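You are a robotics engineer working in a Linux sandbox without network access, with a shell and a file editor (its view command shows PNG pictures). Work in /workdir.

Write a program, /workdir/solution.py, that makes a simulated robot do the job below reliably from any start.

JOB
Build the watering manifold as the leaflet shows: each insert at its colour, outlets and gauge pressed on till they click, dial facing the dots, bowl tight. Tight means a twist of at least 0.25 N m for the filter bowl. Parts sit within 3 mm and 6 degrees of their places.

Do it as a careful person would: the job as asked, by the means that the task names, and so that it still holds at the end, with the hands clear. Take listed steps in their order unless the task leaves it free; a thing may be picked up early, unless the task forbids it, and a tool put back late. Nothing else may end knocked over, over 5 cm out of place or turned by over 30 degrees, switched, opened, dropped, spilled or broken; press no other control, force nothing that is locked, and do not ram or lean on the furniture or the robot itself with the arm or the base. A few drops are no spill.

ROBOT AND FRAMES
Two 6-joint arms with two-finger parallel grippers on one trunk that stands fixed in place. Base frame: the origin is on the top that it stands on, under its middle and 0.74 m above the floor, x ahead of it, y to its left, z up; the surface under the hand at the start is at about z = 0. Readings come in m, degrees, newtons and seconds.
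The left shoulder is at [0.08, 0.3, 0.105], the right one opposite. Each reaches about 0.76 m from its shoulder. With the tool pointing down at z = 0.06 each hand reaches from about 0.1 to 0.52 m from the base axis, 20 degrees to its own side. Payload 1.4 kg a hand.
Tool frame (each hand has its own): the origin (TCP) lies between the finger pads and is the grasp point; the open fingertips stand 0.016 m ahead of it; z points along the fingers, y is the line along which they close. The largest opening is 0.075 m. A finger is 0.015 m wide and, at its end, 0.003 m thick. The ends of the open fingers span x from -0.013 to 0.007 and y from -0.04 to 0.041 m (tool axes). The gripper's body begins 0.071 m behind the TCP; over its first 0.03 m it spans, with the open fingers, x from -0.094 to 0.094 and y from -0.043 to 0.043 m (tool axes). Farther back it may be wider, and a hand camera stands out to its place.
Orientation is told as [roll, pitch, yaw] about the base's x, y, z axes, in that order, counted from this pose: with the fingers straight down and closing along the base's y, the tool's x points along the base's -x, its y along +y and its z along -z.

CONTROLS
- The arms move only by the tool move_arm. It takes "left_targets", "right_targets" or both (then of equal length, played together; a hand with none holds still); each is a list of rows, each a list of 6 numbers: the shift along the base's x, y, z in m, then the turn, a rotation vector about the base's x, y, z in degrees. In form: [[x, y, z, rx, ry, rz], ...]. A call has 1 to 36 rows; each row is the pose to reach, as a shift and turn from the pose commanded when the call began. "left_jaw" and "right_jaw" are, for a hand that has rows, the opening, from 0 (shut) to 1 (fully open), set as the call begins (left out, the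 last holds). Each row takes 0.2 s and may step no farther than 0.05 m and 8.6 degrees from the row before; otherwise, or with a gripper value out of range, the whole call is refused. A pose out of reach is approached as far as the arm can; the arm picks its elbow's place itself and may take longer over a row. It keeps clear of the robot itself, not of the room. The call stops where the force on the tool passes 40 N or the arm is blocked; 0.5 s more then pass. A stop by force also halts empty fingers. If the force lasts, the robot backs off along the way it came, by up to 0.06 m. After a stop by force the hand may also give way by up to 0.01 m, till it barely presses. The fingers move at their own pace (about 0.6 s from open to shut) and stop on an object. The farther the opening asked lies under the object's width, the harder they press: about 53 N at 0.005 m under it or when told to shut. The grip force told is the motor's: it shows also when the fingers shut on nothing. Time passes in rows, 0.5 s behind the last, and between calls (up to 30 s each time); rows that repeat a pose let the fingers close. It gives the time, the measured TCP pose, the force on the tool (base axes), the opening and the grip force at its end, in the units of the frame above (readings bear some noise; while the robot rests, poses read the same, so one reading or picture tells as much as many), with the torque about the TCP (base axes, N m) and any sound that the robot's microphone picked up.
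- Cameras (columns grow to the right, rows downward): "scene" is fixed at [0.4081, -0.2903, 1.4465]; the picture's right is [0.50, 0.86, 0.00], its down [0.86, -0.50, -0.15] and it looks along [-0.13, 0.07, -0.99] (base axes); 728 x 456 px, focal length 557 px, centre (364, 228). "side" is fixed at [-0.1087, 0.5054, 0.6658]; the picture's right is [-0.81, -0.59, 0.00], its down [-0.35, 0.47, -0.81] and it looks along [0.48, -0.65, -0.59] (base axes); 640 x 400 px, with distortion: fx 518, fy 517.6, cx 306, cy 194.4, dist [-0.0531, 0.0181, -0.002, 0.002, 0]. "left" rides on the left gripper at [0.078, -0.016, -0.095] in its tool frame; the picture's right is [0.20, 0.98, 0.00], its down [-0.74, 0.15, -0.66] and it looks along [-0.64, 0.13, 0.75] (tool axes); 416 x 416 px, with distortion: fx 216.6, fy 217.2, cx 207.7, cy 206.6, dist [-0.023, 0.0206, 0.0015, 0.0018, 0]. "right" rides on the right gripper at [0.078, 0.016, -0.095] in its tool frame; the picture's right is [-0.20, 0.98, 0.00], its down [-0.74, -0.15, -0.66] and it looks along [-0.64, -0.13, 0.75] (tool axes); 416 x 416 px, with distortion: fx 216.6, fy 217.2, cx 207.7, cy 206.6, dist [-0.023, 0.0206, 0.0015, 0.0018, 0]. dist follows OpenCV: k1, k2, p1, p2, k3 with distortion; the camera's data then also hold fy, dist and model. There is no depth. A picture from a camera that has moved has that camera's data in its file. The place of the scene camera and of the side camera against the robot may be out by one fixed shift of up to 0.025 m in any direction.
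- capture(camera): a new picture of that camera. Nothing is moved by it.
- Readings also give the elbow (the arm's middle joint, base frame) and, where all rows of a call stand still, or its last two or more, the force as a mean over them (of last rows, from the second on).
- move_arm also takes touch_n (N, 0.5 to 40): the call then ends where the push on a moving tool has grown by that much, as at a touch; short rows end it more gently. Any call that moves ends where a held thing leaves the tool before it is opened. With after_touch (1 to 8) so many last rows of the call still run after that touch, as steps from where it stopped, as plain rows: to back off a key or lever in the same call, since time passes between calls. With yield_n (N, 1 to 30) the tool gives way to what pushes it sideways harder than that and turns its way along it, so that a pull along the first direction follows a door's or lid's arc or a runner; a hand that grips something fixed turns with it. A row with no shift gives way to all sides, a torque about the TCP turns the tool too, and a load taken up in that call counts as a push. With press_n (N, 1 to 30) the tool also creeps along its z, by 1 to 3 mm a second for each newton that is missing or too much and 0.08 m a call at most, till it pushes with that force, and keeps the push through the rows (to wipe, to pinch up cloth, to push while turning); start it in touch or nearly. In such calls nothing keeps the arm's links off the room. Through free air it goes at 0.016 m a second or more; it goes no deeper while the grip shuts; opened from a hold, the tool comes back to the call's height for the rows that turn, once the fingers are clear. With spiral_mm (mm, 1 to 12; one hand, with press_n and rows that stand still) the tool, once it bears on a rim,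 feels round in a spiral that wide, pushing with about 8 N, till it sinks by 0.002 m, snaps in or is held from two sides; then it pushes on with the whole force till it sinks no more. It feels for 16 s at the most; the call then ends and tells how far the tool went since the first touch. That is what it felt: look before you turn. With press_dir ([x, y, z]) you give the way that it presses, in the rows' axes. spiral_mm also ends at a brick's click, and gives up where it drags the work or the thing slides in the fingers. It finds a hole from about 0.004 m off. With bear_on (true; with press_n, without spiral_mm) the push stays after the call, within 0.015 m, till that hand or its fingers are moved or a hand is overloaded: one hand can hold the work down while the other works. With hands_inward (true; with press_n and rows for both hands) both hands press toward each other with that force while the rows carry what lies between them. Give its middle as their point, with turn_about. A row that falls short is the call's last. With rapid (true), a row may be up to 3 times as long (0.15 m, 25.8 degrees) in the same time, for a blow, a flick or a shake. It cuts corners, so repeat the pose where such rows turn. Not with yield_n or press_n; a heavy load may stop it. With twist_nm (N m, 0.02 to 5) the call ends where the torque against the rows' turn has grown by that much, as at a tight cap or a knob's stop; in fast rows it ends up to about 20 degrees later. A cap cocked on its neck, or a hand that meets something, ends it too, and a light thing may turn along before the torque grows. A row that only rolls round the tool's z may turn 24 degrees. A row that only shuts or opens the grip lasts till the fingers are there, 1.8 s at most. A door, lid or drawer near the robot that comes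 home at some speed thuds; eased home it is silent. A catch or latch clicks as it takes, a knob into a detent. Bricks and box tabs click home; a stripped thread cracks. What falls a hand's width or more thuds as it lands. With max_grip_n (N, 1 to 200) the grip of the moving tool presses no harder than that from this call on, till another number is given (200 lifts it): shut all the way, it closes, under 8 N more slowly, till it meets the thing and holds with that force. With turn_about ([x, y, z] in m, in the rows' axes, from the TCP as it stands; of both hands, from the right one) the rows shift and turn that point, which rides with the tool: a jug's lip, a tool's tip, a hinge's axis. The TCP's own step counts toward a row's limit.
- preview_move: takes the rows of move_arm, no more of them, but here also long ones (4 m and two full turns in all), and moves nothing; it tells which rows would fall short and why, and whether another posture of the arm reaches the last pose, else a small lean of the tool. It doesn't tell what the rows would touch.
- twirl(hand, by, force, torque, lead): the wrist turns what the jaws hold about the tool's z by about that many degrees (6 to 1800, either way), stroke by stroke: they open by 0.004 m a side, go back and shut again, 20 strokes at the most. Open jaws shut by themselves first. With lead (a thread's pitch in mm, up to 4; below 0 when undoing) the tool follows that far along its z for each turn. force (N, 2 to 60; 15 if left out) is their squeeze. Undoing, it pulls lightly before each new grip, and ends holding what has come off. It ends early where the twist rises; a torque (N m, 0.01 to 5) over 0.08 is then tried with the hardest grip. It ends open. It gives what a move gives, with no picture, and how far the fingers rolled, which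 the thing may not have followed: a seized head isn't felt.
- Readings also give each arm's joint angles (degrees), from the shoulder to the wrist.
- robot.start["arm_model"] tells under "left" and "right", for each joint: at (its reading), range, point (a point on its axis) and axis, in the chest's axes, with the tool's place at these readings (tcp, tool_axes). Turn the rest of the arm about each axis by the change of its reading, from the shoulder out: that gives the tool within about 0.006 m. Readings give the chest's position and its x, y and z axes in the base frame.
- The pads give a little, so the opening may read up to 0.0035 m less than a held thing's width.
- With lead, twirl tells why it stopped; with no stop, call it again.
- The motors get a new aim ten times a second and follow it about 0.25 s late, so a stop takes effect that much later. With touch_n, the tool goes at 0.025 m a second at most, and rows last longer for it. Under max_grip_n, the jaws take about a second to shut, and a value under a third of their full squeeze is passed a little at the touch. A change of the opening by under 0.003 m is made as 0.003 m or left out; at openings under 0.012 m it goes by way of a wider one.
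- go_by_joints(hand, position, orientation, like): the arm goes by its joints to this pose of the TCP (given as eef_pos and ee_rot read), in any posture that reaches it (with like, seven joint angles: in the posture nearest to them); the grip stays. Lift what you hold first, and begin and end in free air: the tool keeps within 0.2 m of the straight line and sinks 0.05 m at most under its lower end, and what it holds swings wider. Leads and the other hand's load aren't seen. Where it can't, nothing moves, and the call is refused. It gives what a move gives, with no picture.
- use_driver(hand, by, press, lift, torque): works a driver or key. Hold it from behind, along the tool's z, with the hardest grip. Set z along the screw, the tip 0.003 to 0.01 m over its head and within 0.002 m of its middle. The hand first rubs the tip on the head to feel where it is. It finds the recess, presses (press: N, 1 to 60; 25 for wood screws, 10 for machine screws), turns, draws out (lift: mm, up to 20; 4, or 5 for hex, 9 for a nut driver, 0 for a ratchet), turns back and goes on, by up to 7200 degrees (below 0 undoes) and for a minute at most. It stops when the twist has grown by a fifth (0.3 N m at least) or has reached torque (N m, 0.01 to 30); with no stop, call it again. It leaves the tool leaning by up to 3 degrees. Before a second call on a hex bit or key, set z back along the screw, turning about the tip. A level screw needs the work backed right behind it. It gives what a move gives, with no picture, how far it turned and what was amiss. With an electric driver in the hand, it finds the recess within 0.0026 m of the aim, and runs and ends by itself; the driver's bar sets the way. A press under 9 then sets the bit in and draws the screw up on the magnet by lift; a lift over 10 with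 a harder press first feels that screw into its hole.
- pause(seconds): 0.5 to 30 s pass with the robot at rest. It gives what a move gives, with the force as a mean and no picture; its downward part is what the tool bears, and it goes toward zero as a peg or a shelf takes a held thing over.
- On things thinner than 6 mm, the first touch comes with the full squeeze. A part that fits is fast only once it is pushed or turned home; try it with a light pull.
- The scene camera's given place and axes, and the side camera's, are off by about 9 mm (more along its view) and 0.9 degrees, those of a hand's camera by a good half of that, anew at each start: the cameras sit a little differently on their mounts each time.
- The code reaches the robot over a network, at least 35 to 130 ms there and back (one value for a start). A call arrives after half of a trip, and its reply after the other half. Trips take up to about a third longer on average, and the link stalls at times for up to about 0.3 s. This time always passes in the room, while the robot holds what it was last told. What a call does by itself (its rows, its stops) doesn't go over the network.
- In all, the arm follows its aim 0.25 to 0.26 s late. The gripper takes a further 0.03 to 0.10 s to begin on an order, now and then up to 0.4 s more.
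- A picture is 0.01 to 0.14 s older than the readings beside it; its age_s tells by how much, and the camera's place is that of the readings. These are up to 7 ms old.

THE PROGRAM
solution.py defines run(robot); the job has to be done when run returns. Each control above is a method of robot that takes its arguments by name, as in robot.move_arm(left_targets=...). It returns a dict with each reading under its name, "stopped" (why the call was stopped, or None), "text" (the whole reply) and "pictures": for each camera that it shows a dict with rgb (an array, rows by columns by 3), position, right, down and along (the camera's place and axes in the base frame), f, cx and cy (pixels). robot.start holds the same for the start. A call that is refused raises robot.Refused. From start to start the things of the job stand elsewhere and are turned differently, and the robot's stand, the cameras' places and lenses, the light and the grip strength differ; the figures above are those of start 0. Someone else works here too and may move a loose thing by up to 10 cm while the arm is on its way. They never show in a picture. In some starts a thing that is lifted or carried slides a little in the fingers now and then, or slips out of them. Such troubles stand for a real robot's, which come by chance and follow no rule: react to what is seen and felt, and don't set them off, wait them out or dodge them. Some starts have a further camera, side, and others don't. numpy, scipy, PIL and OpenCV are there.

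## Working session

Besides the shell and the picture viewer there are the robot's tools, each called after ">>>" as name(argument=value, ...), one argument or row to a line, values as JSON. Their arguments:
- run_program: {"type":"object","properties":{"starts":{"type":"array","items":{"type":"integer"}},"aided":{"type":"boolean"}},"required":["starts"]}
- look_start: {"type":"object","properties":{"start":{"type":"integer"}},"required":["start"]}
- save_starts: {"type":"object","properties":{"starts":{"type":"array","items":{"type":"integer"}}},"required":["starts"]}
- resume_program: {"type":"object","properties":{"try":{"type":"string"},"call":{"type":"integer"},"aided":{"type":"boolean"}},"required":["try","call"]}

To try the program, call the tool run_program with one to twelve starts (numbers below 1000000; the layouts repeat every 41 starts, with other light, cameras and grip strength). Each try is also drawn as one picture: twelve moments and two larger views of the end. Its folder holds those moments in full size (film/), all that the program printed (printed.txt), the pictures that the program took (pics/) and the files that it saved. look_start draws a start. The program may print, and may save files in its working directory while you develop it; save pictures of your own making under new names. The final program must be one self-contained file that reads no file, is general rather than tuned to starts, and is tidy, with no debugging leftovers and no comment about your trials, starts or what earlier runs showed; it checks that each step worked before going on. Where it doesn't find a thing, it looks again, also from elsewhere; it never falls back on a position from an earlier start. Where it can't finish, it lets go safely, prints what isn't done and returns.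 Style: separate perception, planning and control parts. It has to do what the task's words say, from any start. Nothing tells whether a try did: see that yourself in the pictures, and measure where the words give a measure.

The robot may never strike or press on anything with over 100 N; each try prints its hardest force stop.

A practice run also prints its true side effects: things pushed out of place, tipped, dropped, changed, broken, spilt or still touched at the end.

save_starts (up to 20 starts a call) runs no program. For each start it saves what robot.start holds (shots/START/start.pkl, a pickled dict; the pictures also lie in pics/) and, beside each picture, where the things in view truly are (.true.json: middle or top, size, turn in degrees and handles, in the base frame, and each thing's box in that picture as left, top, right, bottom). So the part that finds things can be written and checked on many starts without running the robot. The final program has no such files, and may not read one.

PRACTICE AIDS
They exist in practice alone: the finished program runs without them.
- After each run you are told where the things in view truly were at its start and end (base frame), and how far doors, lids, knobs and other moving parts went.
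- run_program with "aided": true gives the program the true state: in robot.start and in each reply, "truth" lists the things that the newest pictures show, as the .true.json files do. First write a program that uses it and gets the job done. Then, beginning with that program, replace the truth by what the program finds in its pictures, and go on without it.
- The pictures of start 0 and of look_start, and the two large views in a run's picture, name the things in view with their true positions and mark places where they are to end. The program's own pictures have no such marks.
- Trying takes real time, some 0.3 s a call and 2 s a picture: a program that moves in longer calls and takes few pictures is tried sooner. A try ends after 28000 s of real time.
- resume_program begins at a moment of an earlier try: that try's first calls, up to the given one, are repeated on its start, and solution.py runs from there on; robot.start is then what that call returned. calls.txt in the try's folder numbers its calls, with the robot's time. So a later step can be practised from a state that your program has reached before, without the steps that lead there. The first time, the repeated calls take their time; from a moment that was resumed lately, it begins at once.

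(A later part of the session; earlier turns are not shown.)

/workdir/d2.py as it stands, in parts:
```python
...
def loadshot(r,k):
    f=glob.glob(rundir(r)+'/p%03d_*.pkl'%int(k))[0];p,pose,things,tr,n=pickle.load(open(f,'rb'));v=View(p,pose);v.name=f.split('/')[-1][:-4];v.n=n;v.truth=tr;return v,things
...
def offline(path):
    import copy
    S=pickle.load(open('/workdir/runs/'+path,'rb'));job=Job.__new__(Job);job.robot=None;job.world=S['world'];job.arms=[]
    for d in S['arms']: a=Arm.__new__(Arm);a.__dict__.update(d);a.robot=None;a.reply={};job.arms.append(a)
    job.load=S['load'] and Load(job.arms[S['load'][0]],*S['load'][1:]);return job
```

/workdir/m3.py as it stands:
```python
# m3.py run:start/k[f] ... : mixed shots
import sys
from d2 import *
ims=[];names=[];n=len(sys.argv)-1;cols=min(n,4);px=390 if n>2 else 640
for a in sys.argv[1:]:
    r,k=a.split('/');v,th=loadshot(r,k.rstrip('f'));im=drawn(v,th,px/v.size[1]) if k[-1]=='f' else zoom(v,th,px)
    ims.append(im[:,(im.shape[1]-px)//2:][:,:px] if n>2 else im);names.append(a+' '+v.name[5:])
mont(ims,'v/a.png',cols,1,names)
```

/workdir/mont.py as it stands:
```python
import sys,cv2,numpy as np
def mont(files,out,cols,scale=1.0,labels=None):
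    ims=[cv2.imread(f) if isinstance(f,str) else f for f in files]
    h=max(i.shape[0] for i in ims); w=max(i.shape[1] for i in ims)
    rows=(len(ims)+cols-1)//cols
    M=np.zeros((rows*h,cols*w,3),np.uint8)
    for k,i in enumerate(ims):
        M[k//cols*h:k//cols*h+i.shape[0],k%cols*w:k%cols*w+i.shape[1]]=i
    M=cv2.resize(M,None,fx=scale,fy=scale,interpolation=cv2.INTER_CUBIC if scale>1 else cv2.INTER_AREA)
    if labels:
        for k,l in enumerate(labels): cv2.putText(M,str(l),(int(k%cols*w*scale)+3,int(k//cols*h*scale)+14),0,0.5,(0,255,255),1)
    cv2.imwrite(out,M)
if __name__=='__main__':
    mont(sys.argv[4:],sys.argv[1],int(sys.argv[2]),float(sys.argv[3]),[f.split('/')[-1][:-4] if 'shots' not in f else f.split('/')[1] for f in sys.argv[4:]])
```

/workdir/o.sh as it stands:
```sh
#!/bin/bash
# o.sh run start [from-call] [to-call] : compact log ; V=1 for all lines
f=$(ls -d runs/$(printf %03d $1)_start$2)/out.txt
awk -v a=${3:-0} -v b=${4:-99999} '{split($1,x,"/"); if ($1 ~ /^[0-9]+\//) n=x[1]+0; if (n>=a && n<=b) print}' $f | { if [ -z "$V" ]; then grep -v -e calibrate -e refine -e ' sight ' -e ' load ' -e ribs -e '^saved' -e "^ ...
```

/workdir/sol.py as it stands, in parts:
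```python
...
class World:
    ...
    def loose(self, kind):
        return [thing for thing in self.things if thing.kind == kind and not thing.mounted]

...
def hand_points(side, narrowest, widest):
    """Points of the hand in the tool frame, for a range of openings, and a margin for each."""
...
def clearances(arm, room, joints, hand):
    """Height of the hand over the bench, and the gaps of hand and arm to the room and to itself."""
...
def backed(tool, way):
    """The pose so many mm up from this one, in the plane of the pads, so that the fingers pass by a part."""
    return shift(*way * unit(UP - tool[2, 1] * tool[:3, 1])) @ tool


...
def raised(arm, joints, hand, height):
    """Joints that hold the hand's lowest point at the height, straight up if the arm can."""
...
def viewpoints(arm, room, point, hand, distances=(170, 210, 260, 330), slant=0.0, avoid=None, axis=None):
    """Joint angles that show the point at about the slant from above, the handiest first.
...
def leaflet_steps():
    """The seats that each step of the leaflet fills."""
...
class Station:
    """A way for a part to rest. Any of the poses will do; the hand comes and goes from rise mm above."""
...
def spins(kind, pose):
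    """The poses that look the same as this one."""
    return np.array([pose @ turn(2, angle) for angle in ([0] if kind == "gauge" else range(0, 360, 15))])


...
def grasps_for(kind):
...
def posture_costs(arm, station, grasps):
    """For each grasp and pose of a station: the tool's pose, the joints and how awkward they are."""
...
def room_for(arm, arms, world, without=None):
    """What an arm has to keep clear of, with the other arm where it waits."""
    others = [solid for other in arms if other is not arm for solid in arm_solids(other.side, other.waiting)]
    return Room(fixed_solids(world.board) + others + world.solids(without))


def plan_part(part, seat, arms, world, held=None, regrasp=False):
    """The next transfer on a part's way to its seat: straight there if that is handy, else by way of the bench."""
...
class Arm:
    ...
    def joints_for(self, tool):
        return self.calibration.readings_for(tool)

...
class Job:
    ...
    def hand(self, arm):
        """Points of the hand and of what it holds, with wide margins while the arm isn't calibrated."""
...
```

>>> run_program(
  starts=[246,247,248,249,251,253,260,265,271,272,282,286],
  aided=true,
)

```text
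start 246: the program ran to its end; ended at 1425 s after 1008 calls; force stops 0; side effects: none; picture: runs/034_start246/film.png
truly, at the start (base frame, m): blue flow insert middle [0.432, -0.365, 0.02], turned -90.0 degrees; yellow flow insert middle [0.518, -0.254, 0.014], turned 13.0 degrees; red flow insert middle [0.453, -0.489, 0.014], turned 77.0 degrees; white flow insert middle [0.432, -0.323, 0.02], turned -90.0 degrees; green flow insert middle [0.403, -0.165, 0.014], turned 73.0 degrees; filter screen middle [0.502, -0.349, 0.035], turned 130.0 degrees; seal ring middle [0.202, 0.08, 0.011], turned -89.0 degrees; barbed outlet middle [0.233, -0.508, 0.015], turned -166.0 degrees; barbed outlet middle [0.224, -0.609, 0.015], turned 95.0 degrees; barbed outlet middle [0.359, -0.513, 0.027], turned -76.0 degrees; barbed outlet middle [0.307, -0.606, 0.015], turned -39.0 degrees; barbed outlet middle [0.566, -0.497, 0.015], turned 163.0 degrees; filter bowl middle [0.499, -0.01, 0.025], turned -72.0 degrees; pressure gauge middle [0.577, -0.207, 0.017], turned 86.0 degrees; tool case middle [0.47, 0.32, 0.058], turned 179.0 degrees; insert strip middle [0.432, -0.323, 0.009], turned -90.0 degrees
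truly, at the end (base frame, m): blue flow insert middle [0.342, -0.175, 0.058], turned 9.0 degrees; yellow flow insert middle [0.342, -0.225, 0.058], turned 50.0 degrees; red flow insert middle [0.342, -0.275, 0.058], turned 116.0 degrees; white flow insert middle [0.342, -0.325, 0.058], turned -137.0 degrees; green flow insert middle [0.342, -0.375, 0.058], turned 38.0 degrees; filter screen middle [0.342, -0.055, 0.077], turned 180.0 degrees; seal ring middle [0.342, -0.056, 0.045], turned -91.0 degrees; barbed outlet middle [0.342, -0.225, 0.069], turned -120.0 degrees; barbed outlet middle [0.342, -0.325, 0.069], turned -110.0 degrees; barbed outlet middle [0.342, -0.175, 0.069], turned -10.0 degrees; barbed outlet middle [0.342, -0.275, 0.069], turned -90.0 degrees; barbed outlet middle [0.342, -0.375, 0.069], turned -110.0 degrees; filter bowl middle [0.342, -0.055, 0.087], turned -88.0 degrees; pressure gauge middle [0.342, -0.12, 0.079], turned -90.0 degrees; tool case middle [0.47, 0.32, 0.058], turned 179.0 degrees; ring rest middle [0.201, 0.081, 0.006], turned -89.0 degrees

start 247: the program ran to its end; ended at 1138 s after 850 calls; force stops 0; side effects: none; picture: runs/034_start247/film.png
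truly, at the start (base frame, m): blue flow insert middle [0.513, -0.472, 0.014], turned 49.0 degrees; yellow flow insert middle [0.496, -0.32, 0.014], turned -135.0 degrees; red flow insert middle [0.397, -0.519, 0.014], turned -115.0 degrees; white flow insert middle [0.492, -0.372, 0.014], turned 48.0 degrees; green flow insert middle [0.539, -0.399, 0.014], turned 149.0 degrees; filter screen middle [0.44, 0.058, 0.035], turned 151.0 degrees; seal ring middle [0.241, -0.057, 0.011], turned -85.0 degrees; barbed outlet middle [0.318, -0.57, 0.015], turned -53.0 degrees; barbed outlet middle [0.304, -0.639, 0.015], turned 57.0 degrees; barbed outlet middle [0.368, -0.584, 0.027], turned -93.0 degrees; barbed outlet middle [0.483, -0.651, 0.015], turned -102.0 degrees; barbed outlet middle [0.508, -0.546, 0.027], turned -123.0 degrees; filter bowl middle [0.474, 0.002, 0.025], turned 81.0 degrees; pressure gauge middle [0.491, -0.108, 0.01], turned 5.0 degrees; tool case middle [0.47, 0.22, 0.058], turned 179.0 degrees; insert strip middle [0.44, -0.44, 0.009], turned -90.0 degrees
truly, at the end (base frame, m): blue flow insert middle [0.342, -0.275, 0.058], turned 68.0 degrees; yellow flow insert middle [0.342, -0.325, 0.058], turned -127.0 degrees; red flow insert middle [0.342, -0.375, 0.058], turned -132.0 degrees; white flow insert middle [0.342, -0.425, 0.058], turned 69.0 degrees; green flow insert middle [0.342, -0.475, 0.058], turned 137.0 degrees; seal ring middle [0.341, -0.155, 0.045], turned -118.0 degrees; barbed outlet middle [0.342, -0.425, 0.069], turned 122.0 degrees; barbed outlet middle [0.342, -0.475, 0.069], turned -166.0 degrees; barbed outlet middle [0.342, -0.275, 0.069], turned -42.0 degrees; barbed outlet middle [0.342, -0.375, 0.069],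 turned -151.0 degrees; barbed outlet middle [0.342, -0.325, 0.069], turned -69.0 degrees; filter bowl middle [0.342, -0.155, 0.087], turned 132.0 degrees; pressure gauge middle [0.342, -0.22, 0.079], turned -89.0 degrees; tool case middle [0.47, 0.22, 0.058], turned 179.0 degrees; insert strip middle [0.44, -0.44, 0.009], turned -90.0 degrees; ring rest middle [0.24, -0.057, 0.006], turned -85.0 degrees

start 248: the program ran to its end; ended at 1132 s after 862 calls; force stops 0; side effects: none; picture: runs/034_start248/film.png
truly, at the start (base frame, m): blue flow insert middle [0.532, -0.516, 0.014], turned 53.0 degrees; yellow flow insert middle [0.503, -0.275, 0.014], turned 163.0 degrees; red flow insert middle [0.431, -0.588, 0.014], turned 25.0 degrees; white flow insert middle [0.393, -0.546, 0.014], turned 28.0 degrees; green flow insert middle [0.508, -0.435, 0.014], turned -160.0 degrees; filter screen middle [0.2, -0.161, 0.035], turned 29.0 degrees; seal ring middle [0.462, -0.001, 0.011], turned -99.0 degrees; barbed outlet middle [0.248, -0.516, 0.027], turned -75.0 degrees; barbed outlet middle [0.241, -0.62, 0.015], turned -56.0 degrees; barbed outlet middle [0.347, -0.539, 0.016], turned -84.0 degrees; barbed outlet middle [0.407, -0.648, 0.015], turned 45.0 degrees; barbed outlet middle [0.54, -0.576, 0.015], turned -98.0 degrees; filter bowl middle [0.435, -0.091, 0.025], turned 150.0 degrees; pressure gauge middle [0.406, -0.264, 0.01], turned 21.0 degrees; tool case middle [0.47, 0.22, 0.058], turned 179.0 degrees; insert strip middle [0.44, -0.44, 0.009], turned -90.0 degrees
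truly, at the end (base frame, m): blue flow insert middle [0.342, -0.275, 0.058], turned 84.0 degrees; yellow flow insert middle [0.342, -0.325, 0.058], turned 161.0 degrees; red flow insert middle [0.342, -0.375, 0.058], turned 47.0 degrees; white flow insert middle [0.342, -0.425, 0.058], turned 32.0 degrees; green flow insert middle [0.342, -0.475, 0.058], turned -170.0 degrees; filter screen middle [0.342, -0.155, 0.077], turned 46.0 degrees; seal ring middle [0.343, -0.155, 0.045], turned 139.0 degrees; barbed outlet middle [0.342, -0.275, 0.069], turned -24.0 degrees; barbed outlet middle [0.342, -0.375, 0.069], turned -151.0 degrees; barbed outlet middle [0.342, -0.475, 0.069], turned -124.0 degrees; barbed outlet middle [0.342, -0.325, 0.069], turned -137.0 degrees; barbed outlet middle [0.342, -0.425, 0.069], turned -136.0 degrees; filter bowl middle [0.342, -0.155, 0.087], turned -76.0 degrees; pressure gauge middle [0.342, -0.22, 0.079], turned -91.0 degrees; tool case middle [0.47, 0.22, 0.058], turned 179.0 degrees; insert strip middle [0.44, -0.44, 0.009], turned -90.0 degrees

start 249: the program ran to its end; ended at 1275 s after 937 calls; force stops 0; side effects: none; picture: runs/034_start249/film.png
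truly, at the start (base frame, m): blue flow insert middle [0.502, -0.416, 0.014], turned 60.0 degrees; yellow flow insert middle [0.503, -0.263, 0.008], turned 90.0 degrees; red flow insert middle [0.44, -0.424, 0.02], turned -90.0 degrees; white flow insert middle [0.44, -0.34, 0.02], turned -90.0 degrees; green flow insert middle [0.273, -0.189, 0.014], turned 32.0 degrees; filter screen middle [0.414, 0.201, 0.035], turned -65.0 degrees; seal ring middle [0.328, 0.134, 0.011], turned -97.0 degrees; barbed outlet middle [0.193, -0.357, 0.027], turned -62.0 degrees; barbed outlet middle [0.334, -0.519, 0.027], turned -97.0 degrees; barbed outlet middle [0.383, -0.45, 0.015], turned -90.0 degrees; barbed outlet middle [0.566, -0.529, 0.015], turned 100.0 degrees; barbed outlet middle [0.451, -0.542, 0.015], turned -76.0 degrees; filter bowl middle [0.475, 0.053, 0.025], turned -96.0 degrees; pressure gauge middle [0.441, -0.042, 0.01], turned 16.0 degrees; tool case middle [0.47, 0.32, 0.058], turned 179.0 degrees; ring rest middle [0.328, 0.134, 0.006], turned -97.0 degrees
truly, at the end (base frame, m): blue flow insert middle [0.342, -0.175, 0.058], turned 111.0 degrees; yellow flow insert middle [0.342, -0.225, 0.058], turned -18.0 degrees; red flow insert middle [0.342, -0.275, 0.058], turned -66.0 degrees; white flow insert middle [0.342, -0.325, 0.058], turned -81.0 degrees; green flow insert middle [0.342, -0.375, 0.058], turned -70.0 degrees; filter screen middle [0.342, -0.055, 0.077], turned -90.0 degrees; seal ring middle [0.343, -0.054, 0.045], turned -21.0 degrees; barbed outlet middle [0.342, -0.225, 0.069], turned -78.0 degrees; barbed outlet middle [0.342, -0.175, 0.069], turned -21.0 degrees; barbed outlet middle [0.342, -0.325, 0.069], turned -99.0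 degrees; barbed outlet middle [0.342, -0.375, 0.069], turned -110.0 degrees; barbed outlet middle [0.342, -0.275, 0.069], turned -80.0 degrees; filter bowl middle [0.342, -0.055, 0.087], turned -60.0 degrees; pressure gauge middle [0.342, -0.12, 0.079], turned -91.0 degrees; tool case middle [0.47, 0.32, 0.058], turned 179.0 degrees; ring rest middle [0.329, 0.134, 0.006], turned -97.0 degrees

start 251: the program ran to its end; ended at 1311 s after 991 calls; force stops 0; side effects: none; picture: runs/034_start251/film.png
truly, at the start (base frame, m): blue flow insert middle [0.526, -0.383, 0.014], turned 115.0 degrees; yellow flow insert middle [0.453, -0.2, 0.014], turned 158.0 degrees; red flow insert middle [0.527, -0.473, 0.014], turned -47.0 degrees; white flow insert middle [0.398, -0.337, 0.014], turned 134.0 degrees; green flow insert middle [0.507, -0.329, 0.014], turned -78.0 degrees; filter screen middle [0.235, -0.18, 0.035], turned -35.0 degrees; seal ring middle [0.306, 0.087, 0.011], turned -89.0 degrees; barbed outlet middle [0.208, -0.5, 0.015], turned -61.0 degrees; barbed outlet middle [0.252, -0.613, 0.015], turned 172.0 degrees; barbed outlet middle [0.339, -0.441, 0.027], turned -60.0 degrees; barbed outlet middle [0.309, -0.508, 0.027], turned -67.0 degrees; barbed outlet middle [0.412, -0.482, 0.027], turned -90.0 degrees; filter bowl middle [0.49, 0.116, 0.025], turned 10.0 degrees; pressure gauge middle [0.4, -0.104, 0.034], turned 79.0 degrees; tool case middle [0.47, 0.32, 0.058], turned 179.0 degrees; ring rest middle [0.306, 0.087, 0.006], turned -89.0 degrees
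truly, at the end (base frame, m): blue flow insert middle [0.342, -0.175, 0.058], turned 150.0 degrees; yellow flow insert middle [0.342, -0.225, 0.058], turned 156.0 degrees; red flow insert middle [0.342, -0.275, 0.058], turned -23.0 degrees; white flow insert middle [0.342, -0.325, 0.058], turned 129.0 degrees; green flow insert middle [0.342, -0.375, 0.058], turned 101.0 degrees; filter screen middle [0.342, -0.055, 0.077], turned 12.0 degrees; seal ring middle [0.343, -0.054, 0.045], turned -154.0 degrees; barbed outlet middle [0.342, -0.325, 0.069], turned -81.0 degrees; barbed outlet middle [0.342, -0.375, 0.069], turned -130.0 degrees; barbed outlet middle [0.342, -0.225, 0.069], turned -101.0 degrees; barbed outlet middle [0.342, -0.175, 0.069], turned -1.0 degrees; barbed outlet middle [0.342, -0.275, 0.069], turned -91.0 degrees; filter bowl middle [0.342, -0.055, 0.087], turned -59.0 degrees; pressure gauge middle [0.342, -0.12, 0.079], turned -90.0 degrees; tool case middle [0.47, 0.32, 0.058], turned 179.0 degrees; insert strip middle [0.44, -0.34, 0.009], turned -90.0 degrees

start 253: the program ran to its end; ended at 1176 s after 903 calls; force stops 0; side effects: none; picture: runs/034_start253/film.png
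truly, at the start (base frame, m): blue flow insert middle [0.511, -0.357, 0.008], turned 89.0 degrees; yellow flow insert middle [0.401, -0.239, 0.014], turned 31.0 degrees; red flow insert middle [0.454, -0.414, 0.02], turned -87.0 degrees; white flow insert middle [0.561, -0.363, 0.014], turned -21.0 degrees; green flow insert middle [0.453, -0.182, 0.014], turned 94.0 degrees; filter screen middle [0.161, -0.209, 0.035], turned -97.0 degrees; seal ring middle [0.239, -0.008, 0.011], turned -85.0 degrees; barbed outlet middle [0.276, -0.53, 0.015], turned 9.0 degrees; barbed outlet middle [0.317, -0.637, 0.015], turned -87.0 degrees; barbed outlet middle [0.346, -0.489, 0.027], turned -73.0 degrees; barbed outlet middle [0.425, -0.572, 0.015], turned 170.0 degrees; barbed outlet middle [0.521, -0.499, 0.015], turned -77.0 degrees; filter bowl middle [0.538, 0.094, 0.025], turned -151.0 degrees; pressure gauge middle [0.536, -0.214, 0.01], turned -70.0 degrees; tool case middle [0.47, 0.32, 0.058], turned 179.0 degrees; coiled garden hose middle [0.46, -0.72, 0.032], turned -90.0 degrees
truly, at the end (base frame, m): blue flow insert middle [0.342, -0.175, 0.058], turned 49.0 degrees; yellow flow insert middle [0.343, -0.225, 0.058], turned 40.0 degrees; red flow insert middle [0.342, -0.275, 0.058], turned -63.0 degrees; white flow insert middle [0.342, -0.325, 0.058], turned -135.0 degrees; green flow insert middle [0.342, -0.375, 0.058], turned 86.0 degrees; filter screen middle [0.342, -0.055, 0.077], turned -44.0 degrees; seal ring middle [0.342, -0.055, 0.045], turned -98.0 degrees; barbed outlet middle [0.342, -0.225, 0.069], turned -89.0 degrees; barbed outlet middle [0.342, -0.275, 0.069], turned -90.0 degrees; barbed outlet middle [0.342, -0.175, 0.069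], turned -13.0 degrees; barbed outlet middle [0.342, -0.375, 0.069], turned -129.0 degrees; barbed outlet middle [0.342, -0.325, 0.069], turned -90.0 degrees; filter bowl middle [0.342, -0.055, 0.087], turned 147.0 degrees; pressure gauge middle [0.342, -0.12, 0.079], turned -90.0 degrees; tool case middle [0.47, 0.32, 0.058], turned 179.0 degrees; insert strip middle [0.45, -0.331, 0.009], turned -86.0 degrees

start 260: the program ran to its end; ended at 2126 s after 1281 calls; force stops 0; side effects: none; picture: runs/034_start260/film.png
truly, at the start (base frame, m): blue flow insert middle [0.382, 0.254, 0.014], turned -143.0 degrees; yellow flow insert middle [0.297, 0.153, 0.014], turned 105.0 degrees; red flow insert middle [0.579, 0.054, 0.014], turned 66.0 degrees; white flow insert middle [0.458, 0.156, 0.02], turned 1.0 degrees; green flow insert middle [0.416, 0.155, 0.02], turned 1.0 degrees; filter screen middle [0.123, -0.144, 0.035], turned -142.0 degrees; seal ring middle [0.011, 0.122, 0.011], turned 3.0 degrees; barbed outlet middle [0.611, -0.058, 0.015], turned 154.0 degrees; barbed outlet middle [0.726, 0.007, 0.015], turned -100.0 degrees; barbed outlet middle [0.488, -0.036, 0.016], turned -109.0 degrees; barbed outlet middle [0.644, 0.088, 0.015], turned -14.0 degrees; barbed outlet middle [0.627, 0.173, 0.015], turned 130.0 degrees; filter bowl middle [0.144, 0.186, 0.025], turned 33.0 degrees; pressure gauge middle [0.285, 0.214, 0.01], turned -77.0 degrees; leaflet middle [0.401, 0.409, 0.133], turned -1.0 degrees; insert strip middle [0.458, 0.156, 0.009], turned 1.0 degrees
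truly, at the end (base frame, m): blue flow insert middle [0.275, 0.042, 0.058], turned -176.0 degrees; yellow flow insert middle [0.325, 0.042, 0.058], turned 107.0 degrees; red flow insert middle [0.375, 0.042, 0.058], turned 95.0 degrees; white flow insert middle [0.425, 0.042, 0.058], turned 15.0 degrees; green flow insert middle [0.475, 0.042, 0.058], turned 15.0 degrees; filter screen middle [0.155, 0.042, 0.077], turned -88.0 degrees; seal ring middle [0.155, 0.042, 0.045], turned 97.0 degrees; barbed outlet middle [0.325, 0.042, 0.069], turned -116.0 degrees; barbed outlet middle [0.475, 0.042, 0.069], turned 17.0 degrees; barbed outlet middle [0.375, 0.042, 0.069], turned -66.0 degrees; barbed outlet middle [0.275, 0.042, 0.069], turned 78.0 degrees; barbed outlet middle [0.425, 0.042, 0.069], turned -20.0 degrees; filter bowl middle [0.155, 0.042, 0.087], turned 178.0 degrees; pressure gauge middle [0.285, 0.214, 0.01], turned -77.0 degrees; leaflet middle [0.401, 0.409, 0.133], turned -1.0 degrees; ring rest middle [0.007, 0.121, 0.006], turned 4.0 degrees

start 265: the program ran to its end; ended at 943 s after 657 calls; force stops 0; side effects: none; picture: runs/034_start265/film.png
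truly, at the start (base frame, m): blue flow insert middle [0.525, -0.445, 0.014], turned 25.0 degrees; yellow flow insert middle [0.44, -0.356, 0.02], turned -90.0 degrees; red flow insert middle [0.393, -0.501, 0.014], turned -3.0 degrees; white flow insert middle [0.417, -0.289, 0.014], turned 129.0 degrees; green flow insert middle [0.397, -0.382, 0.014], turned 54.0 degrees; filter screen middle [0.122, -0.193, 0.035], turned 44.0 degrees; seal ring middle [0.357, -0.023, 0.011], turned -105.0 degrees; barbed outlet middle [0.203, -0.579, 0.015], turned 55.0 degrees; barbed outlet middle [0.38, -0.643, 0.015], turned -129.0 degrees; barbed outlet middle [0.359, -0.556, 0.015], turned -124.0 degrees; barbed outlet middle [0.47, -0.584, 0.015], turned -6.0 degrees; barbed outlet middle [0.674, -0.53, 0.015], turned 156.0 degrees; filter bowl middle [0.45, -0.029, 0.025], turned -169.0 degrees; pressure gauge middle [0.515, -0.27, 0.01], turned -26.0 degrees; tool case middle [0.47, 0.22, 0.058], turned 179.0 degrees; insert strip middle [0.44, -0.44, 0.009], turned -90.0 degrees
truly, at the end (base frame, m): blue flow insert middle [0.342, -0.275, 0.058], turned 32.0 degrees; yellow flow insert middle [0.342, -0.325, 0.058], turned -83.0 degrees; red flow insert middle [0.342, -0.375, 0.058], turned -24.0 degrees; white flow insert middle [0.342, -0.425, 0.058], turned 105.0 degrees; green flow insert middle [0.342, -0.475, 0.058], turned 31.0 degrees; filter screen middle [0.122, -0.193, 0.035], turned 44.0 degrees; seal ring middle [0.341, -0.156, 0.045], turned -135.0 degrees; barbed outlet middle [0.342, -0.275, 0.069], turned 130.0 degrees; barbed outlet middle [0.342, -0.375, 0.069], turned -155.0 degrees; barbed outlet middle [0.342, -0.475, 0.069], turned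 -136.0 degrees; barbed outlet middle [0.342, -0.425, 0.069], turned -150.0 degrees; barbed outlet middle [0.342, -0.325, 0.069], turned -132.0 degrees; filter bowl middle [0.45, -0.029, 0.025], turned -169.0 degrees; pressure gauge middle [0.515, -0.27, 0.01], turned -26.0 degrees; tool case middle [0.47, 0.22, 0.058], turned 179.0 degrees; insert strip middle [0.44, -0.44, 0.009], turned -90.0 degrees

start 271: the program ran to its end; ended at 1350 s after 969 calls; force stops 0; side effects: none; picture: runs/034_start271/film.png
truly, at the start (base frame, m): blue flow insert middle [0.44, -0.482, 0.02], turned -90.0 degrees; yellow flow insert middle [0.529, -0.219, 0.014], turned 101.0 degrees; red flow insert middle [0.532, -0.546, 0.014], turned 134.0 degrees; white flow insert middle [0.44, -0.44, 0.02], turned -90.0 degrees; green flow insert middle [0.44, -0.398, 0.02], turned -90.0 degrees; filter screen middle [0.504, -0.444, 0.035], turned -130.0 degrees; seal ring middle [0.336, 0.01, 0.011], turned -69.0 degrees; barbed outlet middle [0.281, -0.582, 0.015], turned 140.0 degrees; barbed outlet middle [0.211, -0.545, 0.027], turned -66.0 degrees; barbed outlet middle [0.371, -0.568, 0.015], turned 117.0 degrees; barbed outlet middle [0.546, -0.63, 0.015], turned 161.0 degrees; barbed outlet middle [0.474, -0.614, 0.015], turned 92.0 degrees; filter bowl middle [0.53, 0.052, 0.025], turned 77.0 degrees; pressure gauge middle [0.515, -0.101, 0.01], turned 39.0 degrees; tool case middle [0.47, 0.22, 0.058], turned 179.0 degrees; insert strip middle [0.44, -0.44, 0.009], turned -90.0 degrees
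truly, at the end (base frame, m): blue flow insert middle [0.342, -0.275, 0.058], turned -35.0 degrees; yellow flow insert middle [0.342, -0.325, 0.058], turned 82.0 degrees; red flow insert middle [0.342, -0.375, 0.058], turned 144.0 degrees; white flow insert middle [0.342, -0.425, 0.058], turned -43.0 degrees; green flow insert middle [0.342, -0.475, 0.058], turned -150.0 degrees; filter screen middle [0.342, -0.155, 0.077], turned -88.0 degrees; seal ring middle [0.342, -0.155, 0.045], turned -83.0 degrees; barbed outlet middle [0.342, -0.275, 0.069], turned 126.0 degrees; barbed outlet middle [0.342, -0.475, 0.069], turned -67.0 degrees; barbed outlet middle [0.342, -0.325, 0.069], turned -111.0 degrees; barbed outlet middle [0.342, -0.425, 0.069], turned -141.0 degrees; barbed outlet middle [0.342, -0.375, 0.069], turned -161.0 degrees; filter bowl middle [0.342, -0.155, 0.087], turned -139.0 degrees; pressure gauge middle [0.342, -0.22, 0.079], turned -90.0 degrees; tool case middle [0.47, 0.22, 0.058], turned 179.0 degrees; insert strip middle [0.44, -0.44, 0.009], turned -90.0 degrees

start 272: the program ran to its end; ended at 1162 s after 867 calls; force stops 0; side effects: none; picture: runs/034_start272/film.png
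truly, at the start (base frame, m): blue flow insert middle [0.562, -0.31, 0.014], turned -20.0 degrees; yellow flow insert middle [0.481, -0.223, 0.014], turned -19.0 degrees; red flow insert middle [0.382, -0.446, 0.008], turned -86.0 degrees; white flow insert middle [0.395, -0.335, 0.014], turned 137.0 degrees; green flow insert middle [0.553, -0.256, 0.014], turned 1.0 degrees; filter screen middle [0.494, -0.035, 0.035], turned 167.0 degrees; seal ring middle [0.429, 0.006, 0.011], turned -90.0 degrees; barbed outlet middle [0.196, -0.388, 0.015], turned -157.0 degrees; barbed outlet middle [0.243, -0.614, 0.015], turned -109.0 degrees; barbed outlet middle [0.38, -0.532, 0.027], turned -84.0 degrees; barbed outlet middle [0.546, -0.457, 0.015], turned -63.0 degrees; barbed outlet middle [0.47, -0.552, 0.015], turned -33.0 degrees; filter bowl middle [0.474, 0.101, 0.025], turned -76.0 degrees; pressure gauge middle [0.395, -0.152, 0.034], turned 157.0 degrees; tool case middle [0.47, 0.32, 0.058], turned 179.0 degrees; insert strip middle [0.44, -0.34, 0.009], turned -90.0 degrees
truly, at the end (base frame, m): blue flow insert middle [0.342, -0.175, 0.058], turned 4.0 degrees; yellow flow insert middle [0.342, -0.225, 0.058], turned -5.0 degrees; red flow insert middle [0.342, -0.275, 0.058], turned 125.0 degrees; white flow insert middle [0.342, -0.325, 0.058], turned 134.0 degrees; green flow insert middle [0.342, -0.375, 0.058], turned -13.0 degrees; filter screen middle [0.342, -0.055, 0.077], turned 178.0 degrees; seal ring middle [0.342, -0.054, 0.045], turned 174.0 degrees; barbed outlet middle [0.342, -0.375, 0.069], turned -129.0 degrees; barbed outlet middle [0.342, -0.275, 0.069], turned -90.0 degrees; barbed outlet middle [0.342, -0.175, 0.069],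 turned -18.0 degrees; barbed outlet middle [0.342, -0.325, 0.069], turned -91.0 degrees; barbed outlet middle [0.342, -0.225, 0.069], turned -90.0 degrees; filter bowl middle [0.342, -0.055, 0.087], turned -37.0 degrees; pressure gauge middle [0.342, -0.12, 0.079], turned -90.0 degrees; tool case middle [0.47, 0.32, 0.058], turned 179.0 degrees; insert strip middle [0.44, -0.34, 0.009], turned -90.0 degrees

start 282: the program ran to its end; ended at 1381 s after 1005 calls; force stops 0; side effects: none; picture: runs/034_start282/film.png
truly, at the start (base frame, m): blue flow insert middle [0.484, -0.472, 0.014], turned 27.0 degrees; yellow flow insert middle [0.454, -0.311, 0.014], turned 123.0 degrees; red flow insert middle [0.541, -0.544, 0.014], turned -4.0 degrees; white flow insert middle [0.396, -0.468, 0.014], turned -166.0 degrees; green flow insert middle [0.511, -0.311, 0.014], turned 103.0 degrees; filter screen middle [0.522, -0.263, 0.035], turned 66.0 degrees; seal ring middle [0.24, -0.074, 0.011], turned -89.0 degrees; barbed outlet middle [0.206, -0.619, 0.015], turned -148.0 degrees; barbed outlet middle [0.284, -0.613, 0.015], turned -18.0 degrees; barbed outlet middle [0.348, -0.561, 0.015], turned -86.0 degrees; barbed outlet middle [0.427, -0.649, 0.015], turned 123.0 degrees; barbed outlet middle [0.514, -0.601, 0.015], turned 142.0 degrees; filter bowl middle [0.422, -0.065, 0.025], turned -114.0 degrees; pressure gauge middle [0.5, -0.208, 0.01], turned 63.0 degrees; tool case middle [0.47, 0.22, 0.058], turned 179.0 degrees; insert strip middle [0.428, -0.472, 0.009], turned -90.0 degrees
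truly, at the end (base frame, m): blue flow insert middle [0.342, -0.275, 0.058], turned 56.0 degrees; yellow flow insert middle [0.342, -0.325, 0.058], turned 145.0 degrees; red flow insert middle [0.342, -0.375, 0.058], turned 5.0 degrees; white flow insert middle [0.342, -0.425, 0.058], turned 77.0 degrees; green flow insert middle [0.342, -0.475, 0.058], turned -177.0 degrees; filter screen middle [0.342, -0.155, 0.077], turned 99.0 degrees; seal ring middle [0.342, -0.155, 0.045], turned -116.0 degrees; barbed outlet middle [0.342, -0.325, 0.069], turned -120.0 degrees; barbed outlet middle [0.342, -0.275, 0.069], turned 135.0 degrees; barbed outlet middle [0.342, -0.375, 0.069], turned -163.0 degrees; barbed outlet middle [0.342, -0.425, 0.069], turned -159.0 degrees; barbed outlet middle [0.342, -0.475, 0.069], turned -110.0 degrees; filter bowl middle [0.342, -0.155, 0.087], turned -95.0 degrees; pressure gauge middle [0.342, -0.22, 0.079], turned -91.0 degrees; tool case middle [0.47, 0.22, 0.058], turned 179.0 degrees; insert strip middle [0.428, -0.472, 0.009], turned -90.0 degrees

start 286: the program ran to its end; ended at 1166 s after 873 calls; force stops 0; side effects: none; picture: runs/034_start286/film.png
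truly, at the start (base frame, m): blue flow insert middle [0.484, -0.411, 0.014], turned 73.0 degrees; yellow flow insert middle [0.514, -0.187, 0.014], turned -73.0 degrees; red flow insert middle [0.518, -0.448, 0.014], turned 169.0 degrees; white flow insert middle [0.429, -0.366, 0.02], turned -93.0 degrees; green flow insert middle [0.561, -0.269, 0.014], turned 72.0 degrees; filter screen middle [0.436, 0.072, 0.035], turned 78.0 degrees; seal ring middle [0.219, 0.1, 0.011], turned -117.0 degrees; barbed outlet middle [0.302, -0.442, 0.015], turned -172.0 degrees; barbed outlet middle [0.338, -0.565, 0.027], turned -75.0 degrees; barbed outlet middle [0.247, -0.506, 0.027], turned -101.0 degrees; barbed outlet middle [0.412, -0.574, 0.015], turned 124.0 degrees; barbed outlet middle [0.5, -0.534, 0.015], turned 33.0 degrees; filter bowl middle [0.453, -0.026, 0.025], turned -51.0 degrees; pressure gauge middle [0.525, -0.122, 0.01], turned -176.0 degrees; tool case middle [0.47, 0.32, 0.058], turned 179.0 degrees; insert strip middle [0.429, -0.366, 0.009], turned -93.0 degrees
truly, at the end (base frame, m): blue flow insert middle [0.342, -0.175, 0.058], turned 124.0 degrees; yellow flow insert middle [0.342, -0.225, 0.058], turned -66.0 degrees; red flow insert middle [0.342, -0.275, 0.058], turned -169.0 degrees; white flow insert middle [0.342, -0.325, 0.058], turned -88.0 degrees; green flow insert middle [0.342, -0.375, 0.058], turned 55.0 degrees; filter screen middle [0.342, -0.055, 0.077], turned 81.0 degrees; seal ring middle [0.342, -0.056, 0.045], turned 179.0 degrees; barbed outlet middle [0.342, -0.375, 0.069], turned -131.0 degrees; barbed outlet middle [0.342, -0.275, 0.069], turned -104.0 degrees; barbed outlet middle [0.342, -0.175, 0.069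], turned -15.0 degrees; barbed outlet middle [0.342, -0.225, 0.069], turned -96.0 degrees; barbed outlet middle [0.342, -0.325, 0.069], turned -90.0 degrees; filter bowl middle [0.342, -0.055, 0.087], turned 139.0 degrees; pressure gauge middle [0.342, -0.12, 0.079], turned -90.0 degrees; tool case middle [0.47, 0.32, 0.058], turned 179.0 degrees; ring rest middle [0.219, 0.1, 0.006], turned -117.0 degrees
```

```bash
cd /workdir; grep -a -e SETBACK -e END -e Error -e "Not done" runs/034_*/out.txt | sed 's/runs.034_start//; s/.out.txt//' | cut -c1-150 | awk '{k=$0; sub(/:[0-9]+\/[0-9]+s/,"",k); if(k!=p) print; p=k}'
```

```text
246:71/120s SETBACK it doesn't go in 
246:113/167s SETBACK it isn't where it was seen 
246:END 1008 1424.7 159.964298003
247:END 850 1138.0 91.265055176
248:END 862 1131.6 116.294868427
249:END 937 1275.0 146.839575954
251:912/1223s SETBACK it doesn't go in 
251:END 991 1311.3 142.939455472
253:END 903 1175.8 106.900445174
260:446/652s SETBACK it isn't where it was seen 
260:644/936s SETBACK the hand can't get at it 
260:721/1264s SETBACK it isn't where it was seen 
260:1015/1688s SETBACK it doesn't go in 
260:1238/1995s SETBACK there is no free way 
260:Not done: gauge
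260:END 1281 2125.8 446.298676547
265:584/768s SETBACK it isn't where it was seen 
265:Not done: filter screen, filter bowl, gauge
265:END 657 942.6 129.184224329
271:664/918s SETBACK it isn't where it was seen 
271:END 969 1349.8 164.684388266
272:END 867 1161.8 103.397593337
282:79/120s SETBACK it doesn't go in 
282:END 1005 1380.6 157.418874083
286:END 873 1166.3 122.958437567
```

```bash
cd /workdir; V=1 ./o.sh 34 265 570 660 | grep -v -e '^filter' | cut -c1-170 | head -50; echo =====; V=1 ./o.sh 34 260 1215 1281 | grep -v -e '^gauge' -e refine -e dial| cut -c1-170 | head -40; ls runs/034_start265/*.jpg | xargs -n1 basename | tail -22 | tr '\n' ' '; ls runs/034_start260/*.jpg | xargs -n1 basename | tail -12 | tr '\n' ' '
```

```text
572/759s load [-0.8 0.1 -0.1 0.1 0.2 0.] 142 0.703 7.8
572/759s sight (87 0.926 [1 0.8 -0.9 0 0.7 -0.1])
574/760s load [-0.7 0.1 -0.2 0.2 0.3 0.1] 145 0.718 7.8
574/760s sight (86 0.896 [0.1 0 0 0 0.1 0.1])
578/763s load [-0.8 0.1 -0.2 0 0.3 -0.] 144 0.713 7.8
578/763s sight (66 0.857 [-0.6 -0.4 0.3 -0.1 -0.2 -0.])
578/763s aligned [0.3 0.3 -0.1 0.2 0.4 0.2]
579/764s lowered [0.9 -0.8 14.8] [1.9 0.6 4.7]
584/768s sight (100 0.952 [0.7 -0.7 -0.5 0 0.7 -0.1])
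584/768s verify seal ring [0.4 -1.6 1.3 0.9 -0.1 1.5] 138 0.742 ((ring [341 -156 45.] 0 -135))
584/768s agreement (2.0708954 0.98890436)
saved seal_ring 584
584/768s ===== filter screen
584/768s SETBACK it isn't where it was seen 
594/789s refine screen [132.4 -195.7 35.] lean 0 0 False 76 0.854
594/789s refine gauge [88.6 -214.2 33.3] lean 0 0 False 30 0.323
594/789s dial -0.888 0.0058485866
594/789s refine gauge [63.5 -232.4 9.8] lean 90 90 False 21.5 0.216
594/789s refine gauge [87.6 -215 17.3] lean 67 67 False 33 0.289
594/789s SETBACK it isn't where it was seen 
604/813s refine screen [131.6 -195.6 35.] lean 0 0 False 81 0.89
604/813s refine gauge [88.5 -214.1 33.3] lean 0 0 False 30 0.323
604/813s dial -0.89 0.0055933315
604/813s refine gauge [63.5 -232.5 9.8] lean 90 90 False 22.2 0.223
604/813s refine gauge [87.7 -212.7 17.3] lean 67 67 False 34 0.293
604/813s SETBACK it isn't where it was seen 
614/837s refine screen [131.8 -196.3 35.] lean 0 0 False 79 0.878
614/837s refine gauge [88.6 -214.1 33.3] lean 0 0 False 30 0.326
614/837s dial -0.888 0.005319099
614/837s refine gauge [63.4 -232.5 9.8] lean 90 90 False 18.5 0.186
614/837s refine gauge [87.6 -212.7 17.3] lean 67 67 False 33 0.297
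614/837s SETBACK it isn't where it was seen 
615/839s ===== filter screen
624/861s refine screen [131.8 -196.3 35.] lean 0 0 False 78 0.857
624/861s refine gauge [88.6 -214.1 33.3] lean 0 0 False 35 0.376
624/861s dial -0.91 0.0043345056
624/861s refine gauge [95.4 -214.2 9.8] lean 90 90 False 16.9 0.149
624/861s refine gauge [87.6 -215 17.3] lean 67 67 False 30 0.268
624/861s SETBACK it isn't where it was seen 
634/885s refine screen [131.7 -196.3 35.] lean 0 0 False 80 0.909
634/885s refine gauge [88.6 -214.1 33.3] lean 0 0 False 31 0.337
634/885s dial -0.888 0.0056994683
634/885s refine gauge [63.5 -232.5 9.8] lean 90 90 False 19.9 0.2
634/885s refine gauge [87.6 -212.7 17.3] lean 67 67 False 33 0.292
634/885s SETBACK it isn't where it was seen 
644/909s refine screen [131.7 -196.3 35.] lean 0 0 False 78 0.867
644/909s refine gauge [88.5 -214.2 33.3] lean 0 0 False 33 0.355
644/909s dial -0.89 0.00583635
644/909s refine gauge [63.5 -232.4 9.8] lean 90 90 False 20.9 0.21
644/909s refine gauge [87.6 -215 17.3] lean 67 67 False 32 0.288
=====
1218/1968s turn 155 0.38 48.7 12.2 [-1.4 -2.5 -0.6]
1220/1969s turn 154 0.4 48.4 21.2 [0.1 -0.3 -0.1]
1221/1970s turn 152 0.42 48.4 21.3 [-0.7 -1.8 0.]
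1222/1971s turn 151 0.47 48.4 20.5 [-1.5 0.6 0.2]
1223/1972s turn 149 0.36 48.4 20.6 [-0.9 0 -0.6]
1224/1973s turn 148 0.38 48 20.4 [-0.5 0.4 -1.7]
1225/1974s turn 146 0.35 48 18.9 [-1.5 -2 0.1]
1227/1975s turn 145 0.35 47.7 30.9 [-0.6 0.2 -2.3]
1228/1976s turn 143 0.58 47.7 30.4 [-0.9 1.6 0.]
1233/1981s sight (86 0.925 [-0.6 -1.2 1.2 -0.4 -0.2 -0.])
1233/1981s verify filter bowl [0.2 0.5 -1.4 0.2 -0.3 0.1] 98 0.797 ((screen [155 42 77.] 0 -88) (ring [155 42 45.] 0 97) (bowl [155 42 87.] 0 178))
1233/1981s agreement (2.7152731 0.84233636)
saved filter_bowl 1233
1233/1981s ===== gauge
1237/1990s fetch [296.3 208.8 9.7] 90 16.2 ((r 40 90) (l -58 0)) [-27.9 0 47.] 57
1238/1995s SETBACK there is no free way 
1243/2008s fetch [295.7 209.8 9.8] 90.3 16.4 ((r 40 90) (l -58 0)) [-27.9 0 47.] 57
1244/2014s SETBACK there is no free way 
1248/2027s fetch [297.8 207.9 9.7] 90 15.7 ((r 40 90) (l -58 0)) [-27.9 0 47.] 57
1249/2031s SETBACK there is no free way 
1254/2044s fetch [296 209.9 9.9] 90.2 16.3 ((r 40 90) (l -58 0)) [-27.9 0 47.] 57
1255/2049s SETBACK there is no free way 
1256/2051s ===== gauge
1260/2062s fetch [298.2 207.9 9.7] 90 15.8 ((r 40 90) (l -58 0)) [-27.9 0 47.] 57
1261/2065s SETBACK there is no free way 
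1266/2078s fetch [297.1 209.4 9.9] 90.3 16.3 ((r 40 90) (l -58 0)) [-27.9 0 47.] 57
1267/2084s SETBACK there is no free way 
1271/2095s fetch [297.8 208 9.7] 90 15.9 ((r 40 90) (l -58 0)) [-27.9 0 47.] 57
1272/2099s SETBACK there is no free way 
1277/2112s fetch [294.8 209.5 9.9] 90.2 16.3 ((r 40 90) (l -58 0)) [-27.9 0 47.] 57
1278/2116s SETBACK there is no free way 
Not done: gauge
END 1281 2125.8 446.298676547
p098_verify.jpg p099_survey.jpg p100_survey.jpg p101_search_screen.jpg p102_survey.jpg p103_survey.jpg p104_search_screen.jpg p105_survey.jpg p106_survey.jpg p107_search_screen.jpg p108_survey.jpg p109_survey.jpg p110_search_screen.jpg p111_survey.jpg p112_survey.jpg p113_search_screen.jpg p114_survey.jpg p115_survey.jpg p116_search_screen.jpg p117_survey.jpg p118_survey.jpg p119_search_screen.jpg p163_load.jpg p164_load.jpg p165_load.jpg p166_verify.jpg p167_inspect_gauge.jpg p168_inspect_gauge.jpg p169_inspect_gauge.jpg p170_inspect_gauge.jpg p171_inspect_gauge.jpg p172_inspect_gauge.jpg p173_inspect_gauge.jpg p174_inspect_gauge.jpg 
```

```bash
cd /workdir; cat > t30.py <<'E'
from d2 import *
import sol
sol.trace=lambda*a:None
job=offline('034_start265/state_seal_ring.pkl');w=job.world;seat=leaflet_steps()[3][0]
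p=w.loose('screen')[0];print(p.middle,[ (a.side,a.waiting,a.joints) for a in job.arms])
t0=time.time();tr=plan_part(p,seat,job.arms,w);print(tr and (tr.arm.side,tr.cost,tr.chain),time.time()-t0)
for arm in job.arms:
    room=room_for(arm,job.arms,w,p);gs=grasps_for('screen');st=Station(spins('screen',p.pose))
    tools,joints,cost=posture_costs(arm,st,gs);res=[]
    for g in range(len(gs)):
        for k in np.flatnonzero(np.isfinite(cost[g])):
            h,gaps=clearances(arm,room,joints[g,k],hand_points(arm.side,gs[g].width,gs[g].opening));res.append((gaps.min(),h,gs[g].tilt,cost[g,k],*joints[g,k]))
    res.sort(reverse=True);print(arm.side,len(res))
    for r in res[:6]:print(np.array(r))
    print('views',len(list(itertools.islice(viewpoints(arm,room_for(arm,job.arms,w),p.middle,job.hand(arm),slant=15),3))))
job=offline('034_start260/state_filter_bowl.pkl');v,th=loadshot('34:260',167);w=job.world;w.things=th;seat=leaflet_steps()[5][0]
p=w.loose('gauge')[0];print(p.middle,[ (a.side,a.waiting,a.joints,a.reluctance) for a in job.arms])
tr=plan_part(p,seat,job.arms,w);print(tr and (tr.arm.side,tr.cost,tr.chain))
arm=tr.arm;goal=arm.joints_for(backed(tr.pick,25));print(goal,arm.joints_for(tr.pick));room=job.room(arm);hand=hand_points(arm.side,75,75)
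h,g=clearances(arm,room,goal,hand);print(h,np.sort(g)[:4])
for H in(60,95,130,165,215):
    q=raised(arm,goal,hand,H);h,g=clearances(arm,room,q,hand);print(H,q,h,np.sort(g)[:4])
E
./py t30.py; ./py m3.py 34:260/167f 34:265/101f
```

```text
[ 133.07 -196.01   35.  ] [('right', array([-54.79, -35.06, 105.02,  80.03,   0.37,   0.3 ]), array([29.65, 22.  , 84.28, 76.54, -1.92,  2.45])), ('left', array([ 19.73, -34.97, 105.12,  79.95,  -0.21,  -0.18]), array([ 19.73, -34.97, 105.12,  79.95,  -0.21,  -0.18]))]
('right', np.float64(3.042007180044826), [('r', 24, 0)]) 0.086181640625
right 424
[ 15.54  32.67  34.     0.76  40.42  13.15 123.43  79.28  -8.29  13.39]
[ 15.54  32.67  34.     0.76  40.42  13.15 123.43  79.28  -8.29  13.39]
[ 15.46  46.67  34.     0.87  24.96   5.91 128.22  79.39 -15.92  26.08]
[ 15.38  46.67  34.     1.07  78.85   7.67 125.48  80.54  11.75 -17.49]
[ 15.11  32.67  34.     0.57  32.71  10.92 126.19  77.82 -12.19  19.67]
[ 14.77  32.67  34.     0.57  32.71  10.92 126.19  77.82 -12.19  19.67]
views 0
left 282
[ 25.    25.03 -58.     0.14 -67.77  33.96  86.88  30.21  53.72  55.41]
[ 25.    25.03 -58.     0.09 -69.86  25.61 102.72   7.08  43.33  34.72]
[ 25.    25.03 -58.     0.09 -69.86  25.61 102.72   7.08  43.33  34.72]
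[ 24.85  25.03 -58.     0.14 -67.77  33.96  86.88  30.21  53.72  55.41]
[ 23.84  25.03 -58.     0.05 -73.24  20.51 112.29  -6.4   29.38  19.67]
[  23.79   10.34   54.      0.89  -62.7    38.5    93.18   28.79   52.3  -114.33]
views 3
[296.31 208.79   9.74] [('right', array([-56.78, -33.61, 106.96,  78.84,  -0.09,  -2.07]), array([ 81.32,  20.13,  89.94,  72.45,   2.27, -61.04]), 0.0), ('left', array([ 19.04, -34.88, 104.4 ,  79.38,  -0.41,  -0.35]), array([ 19.04, -34.88, 104.4 ,  79.38,  -0.41,  -0.35]), 2.5)]
('right', np.float64(16.209965484515287), [('r', 40, 90), ('l', -58, 0)])
[75.71 44.29 69.11 37.64 39.79 53.5 ] [75.75 45.67 72.45 32.93 39.81 53.55]
26.105176784488016 [-0.43 16.53 19.79 20.14]
60 [75.66 43.27 63.58 44.14 39.76 53.44] 58.03915789077388 [-13.18  16.19  21.75  25.  ]
95 [75.6  43.4  55.41 52.14 39.73 53.37] 93.03915789470814 [-20.15   5.12  11.5   21.75]
130 [75.54 45.61 43.45 61.84 39.7  53.3 ] 128.0391594520537 [-20.21  -2.59   5.01   6.31]
165 [75.7  41.62 43.91 60.19 40.47 53.02] 158.7031428593102 [-9.23  7.24 10.13 17.43]
215 [75.83 43.67 28.97 67.81 41.2  52.59] 207.99988896933954 [19.48 19.84 21.13 23.73]
```

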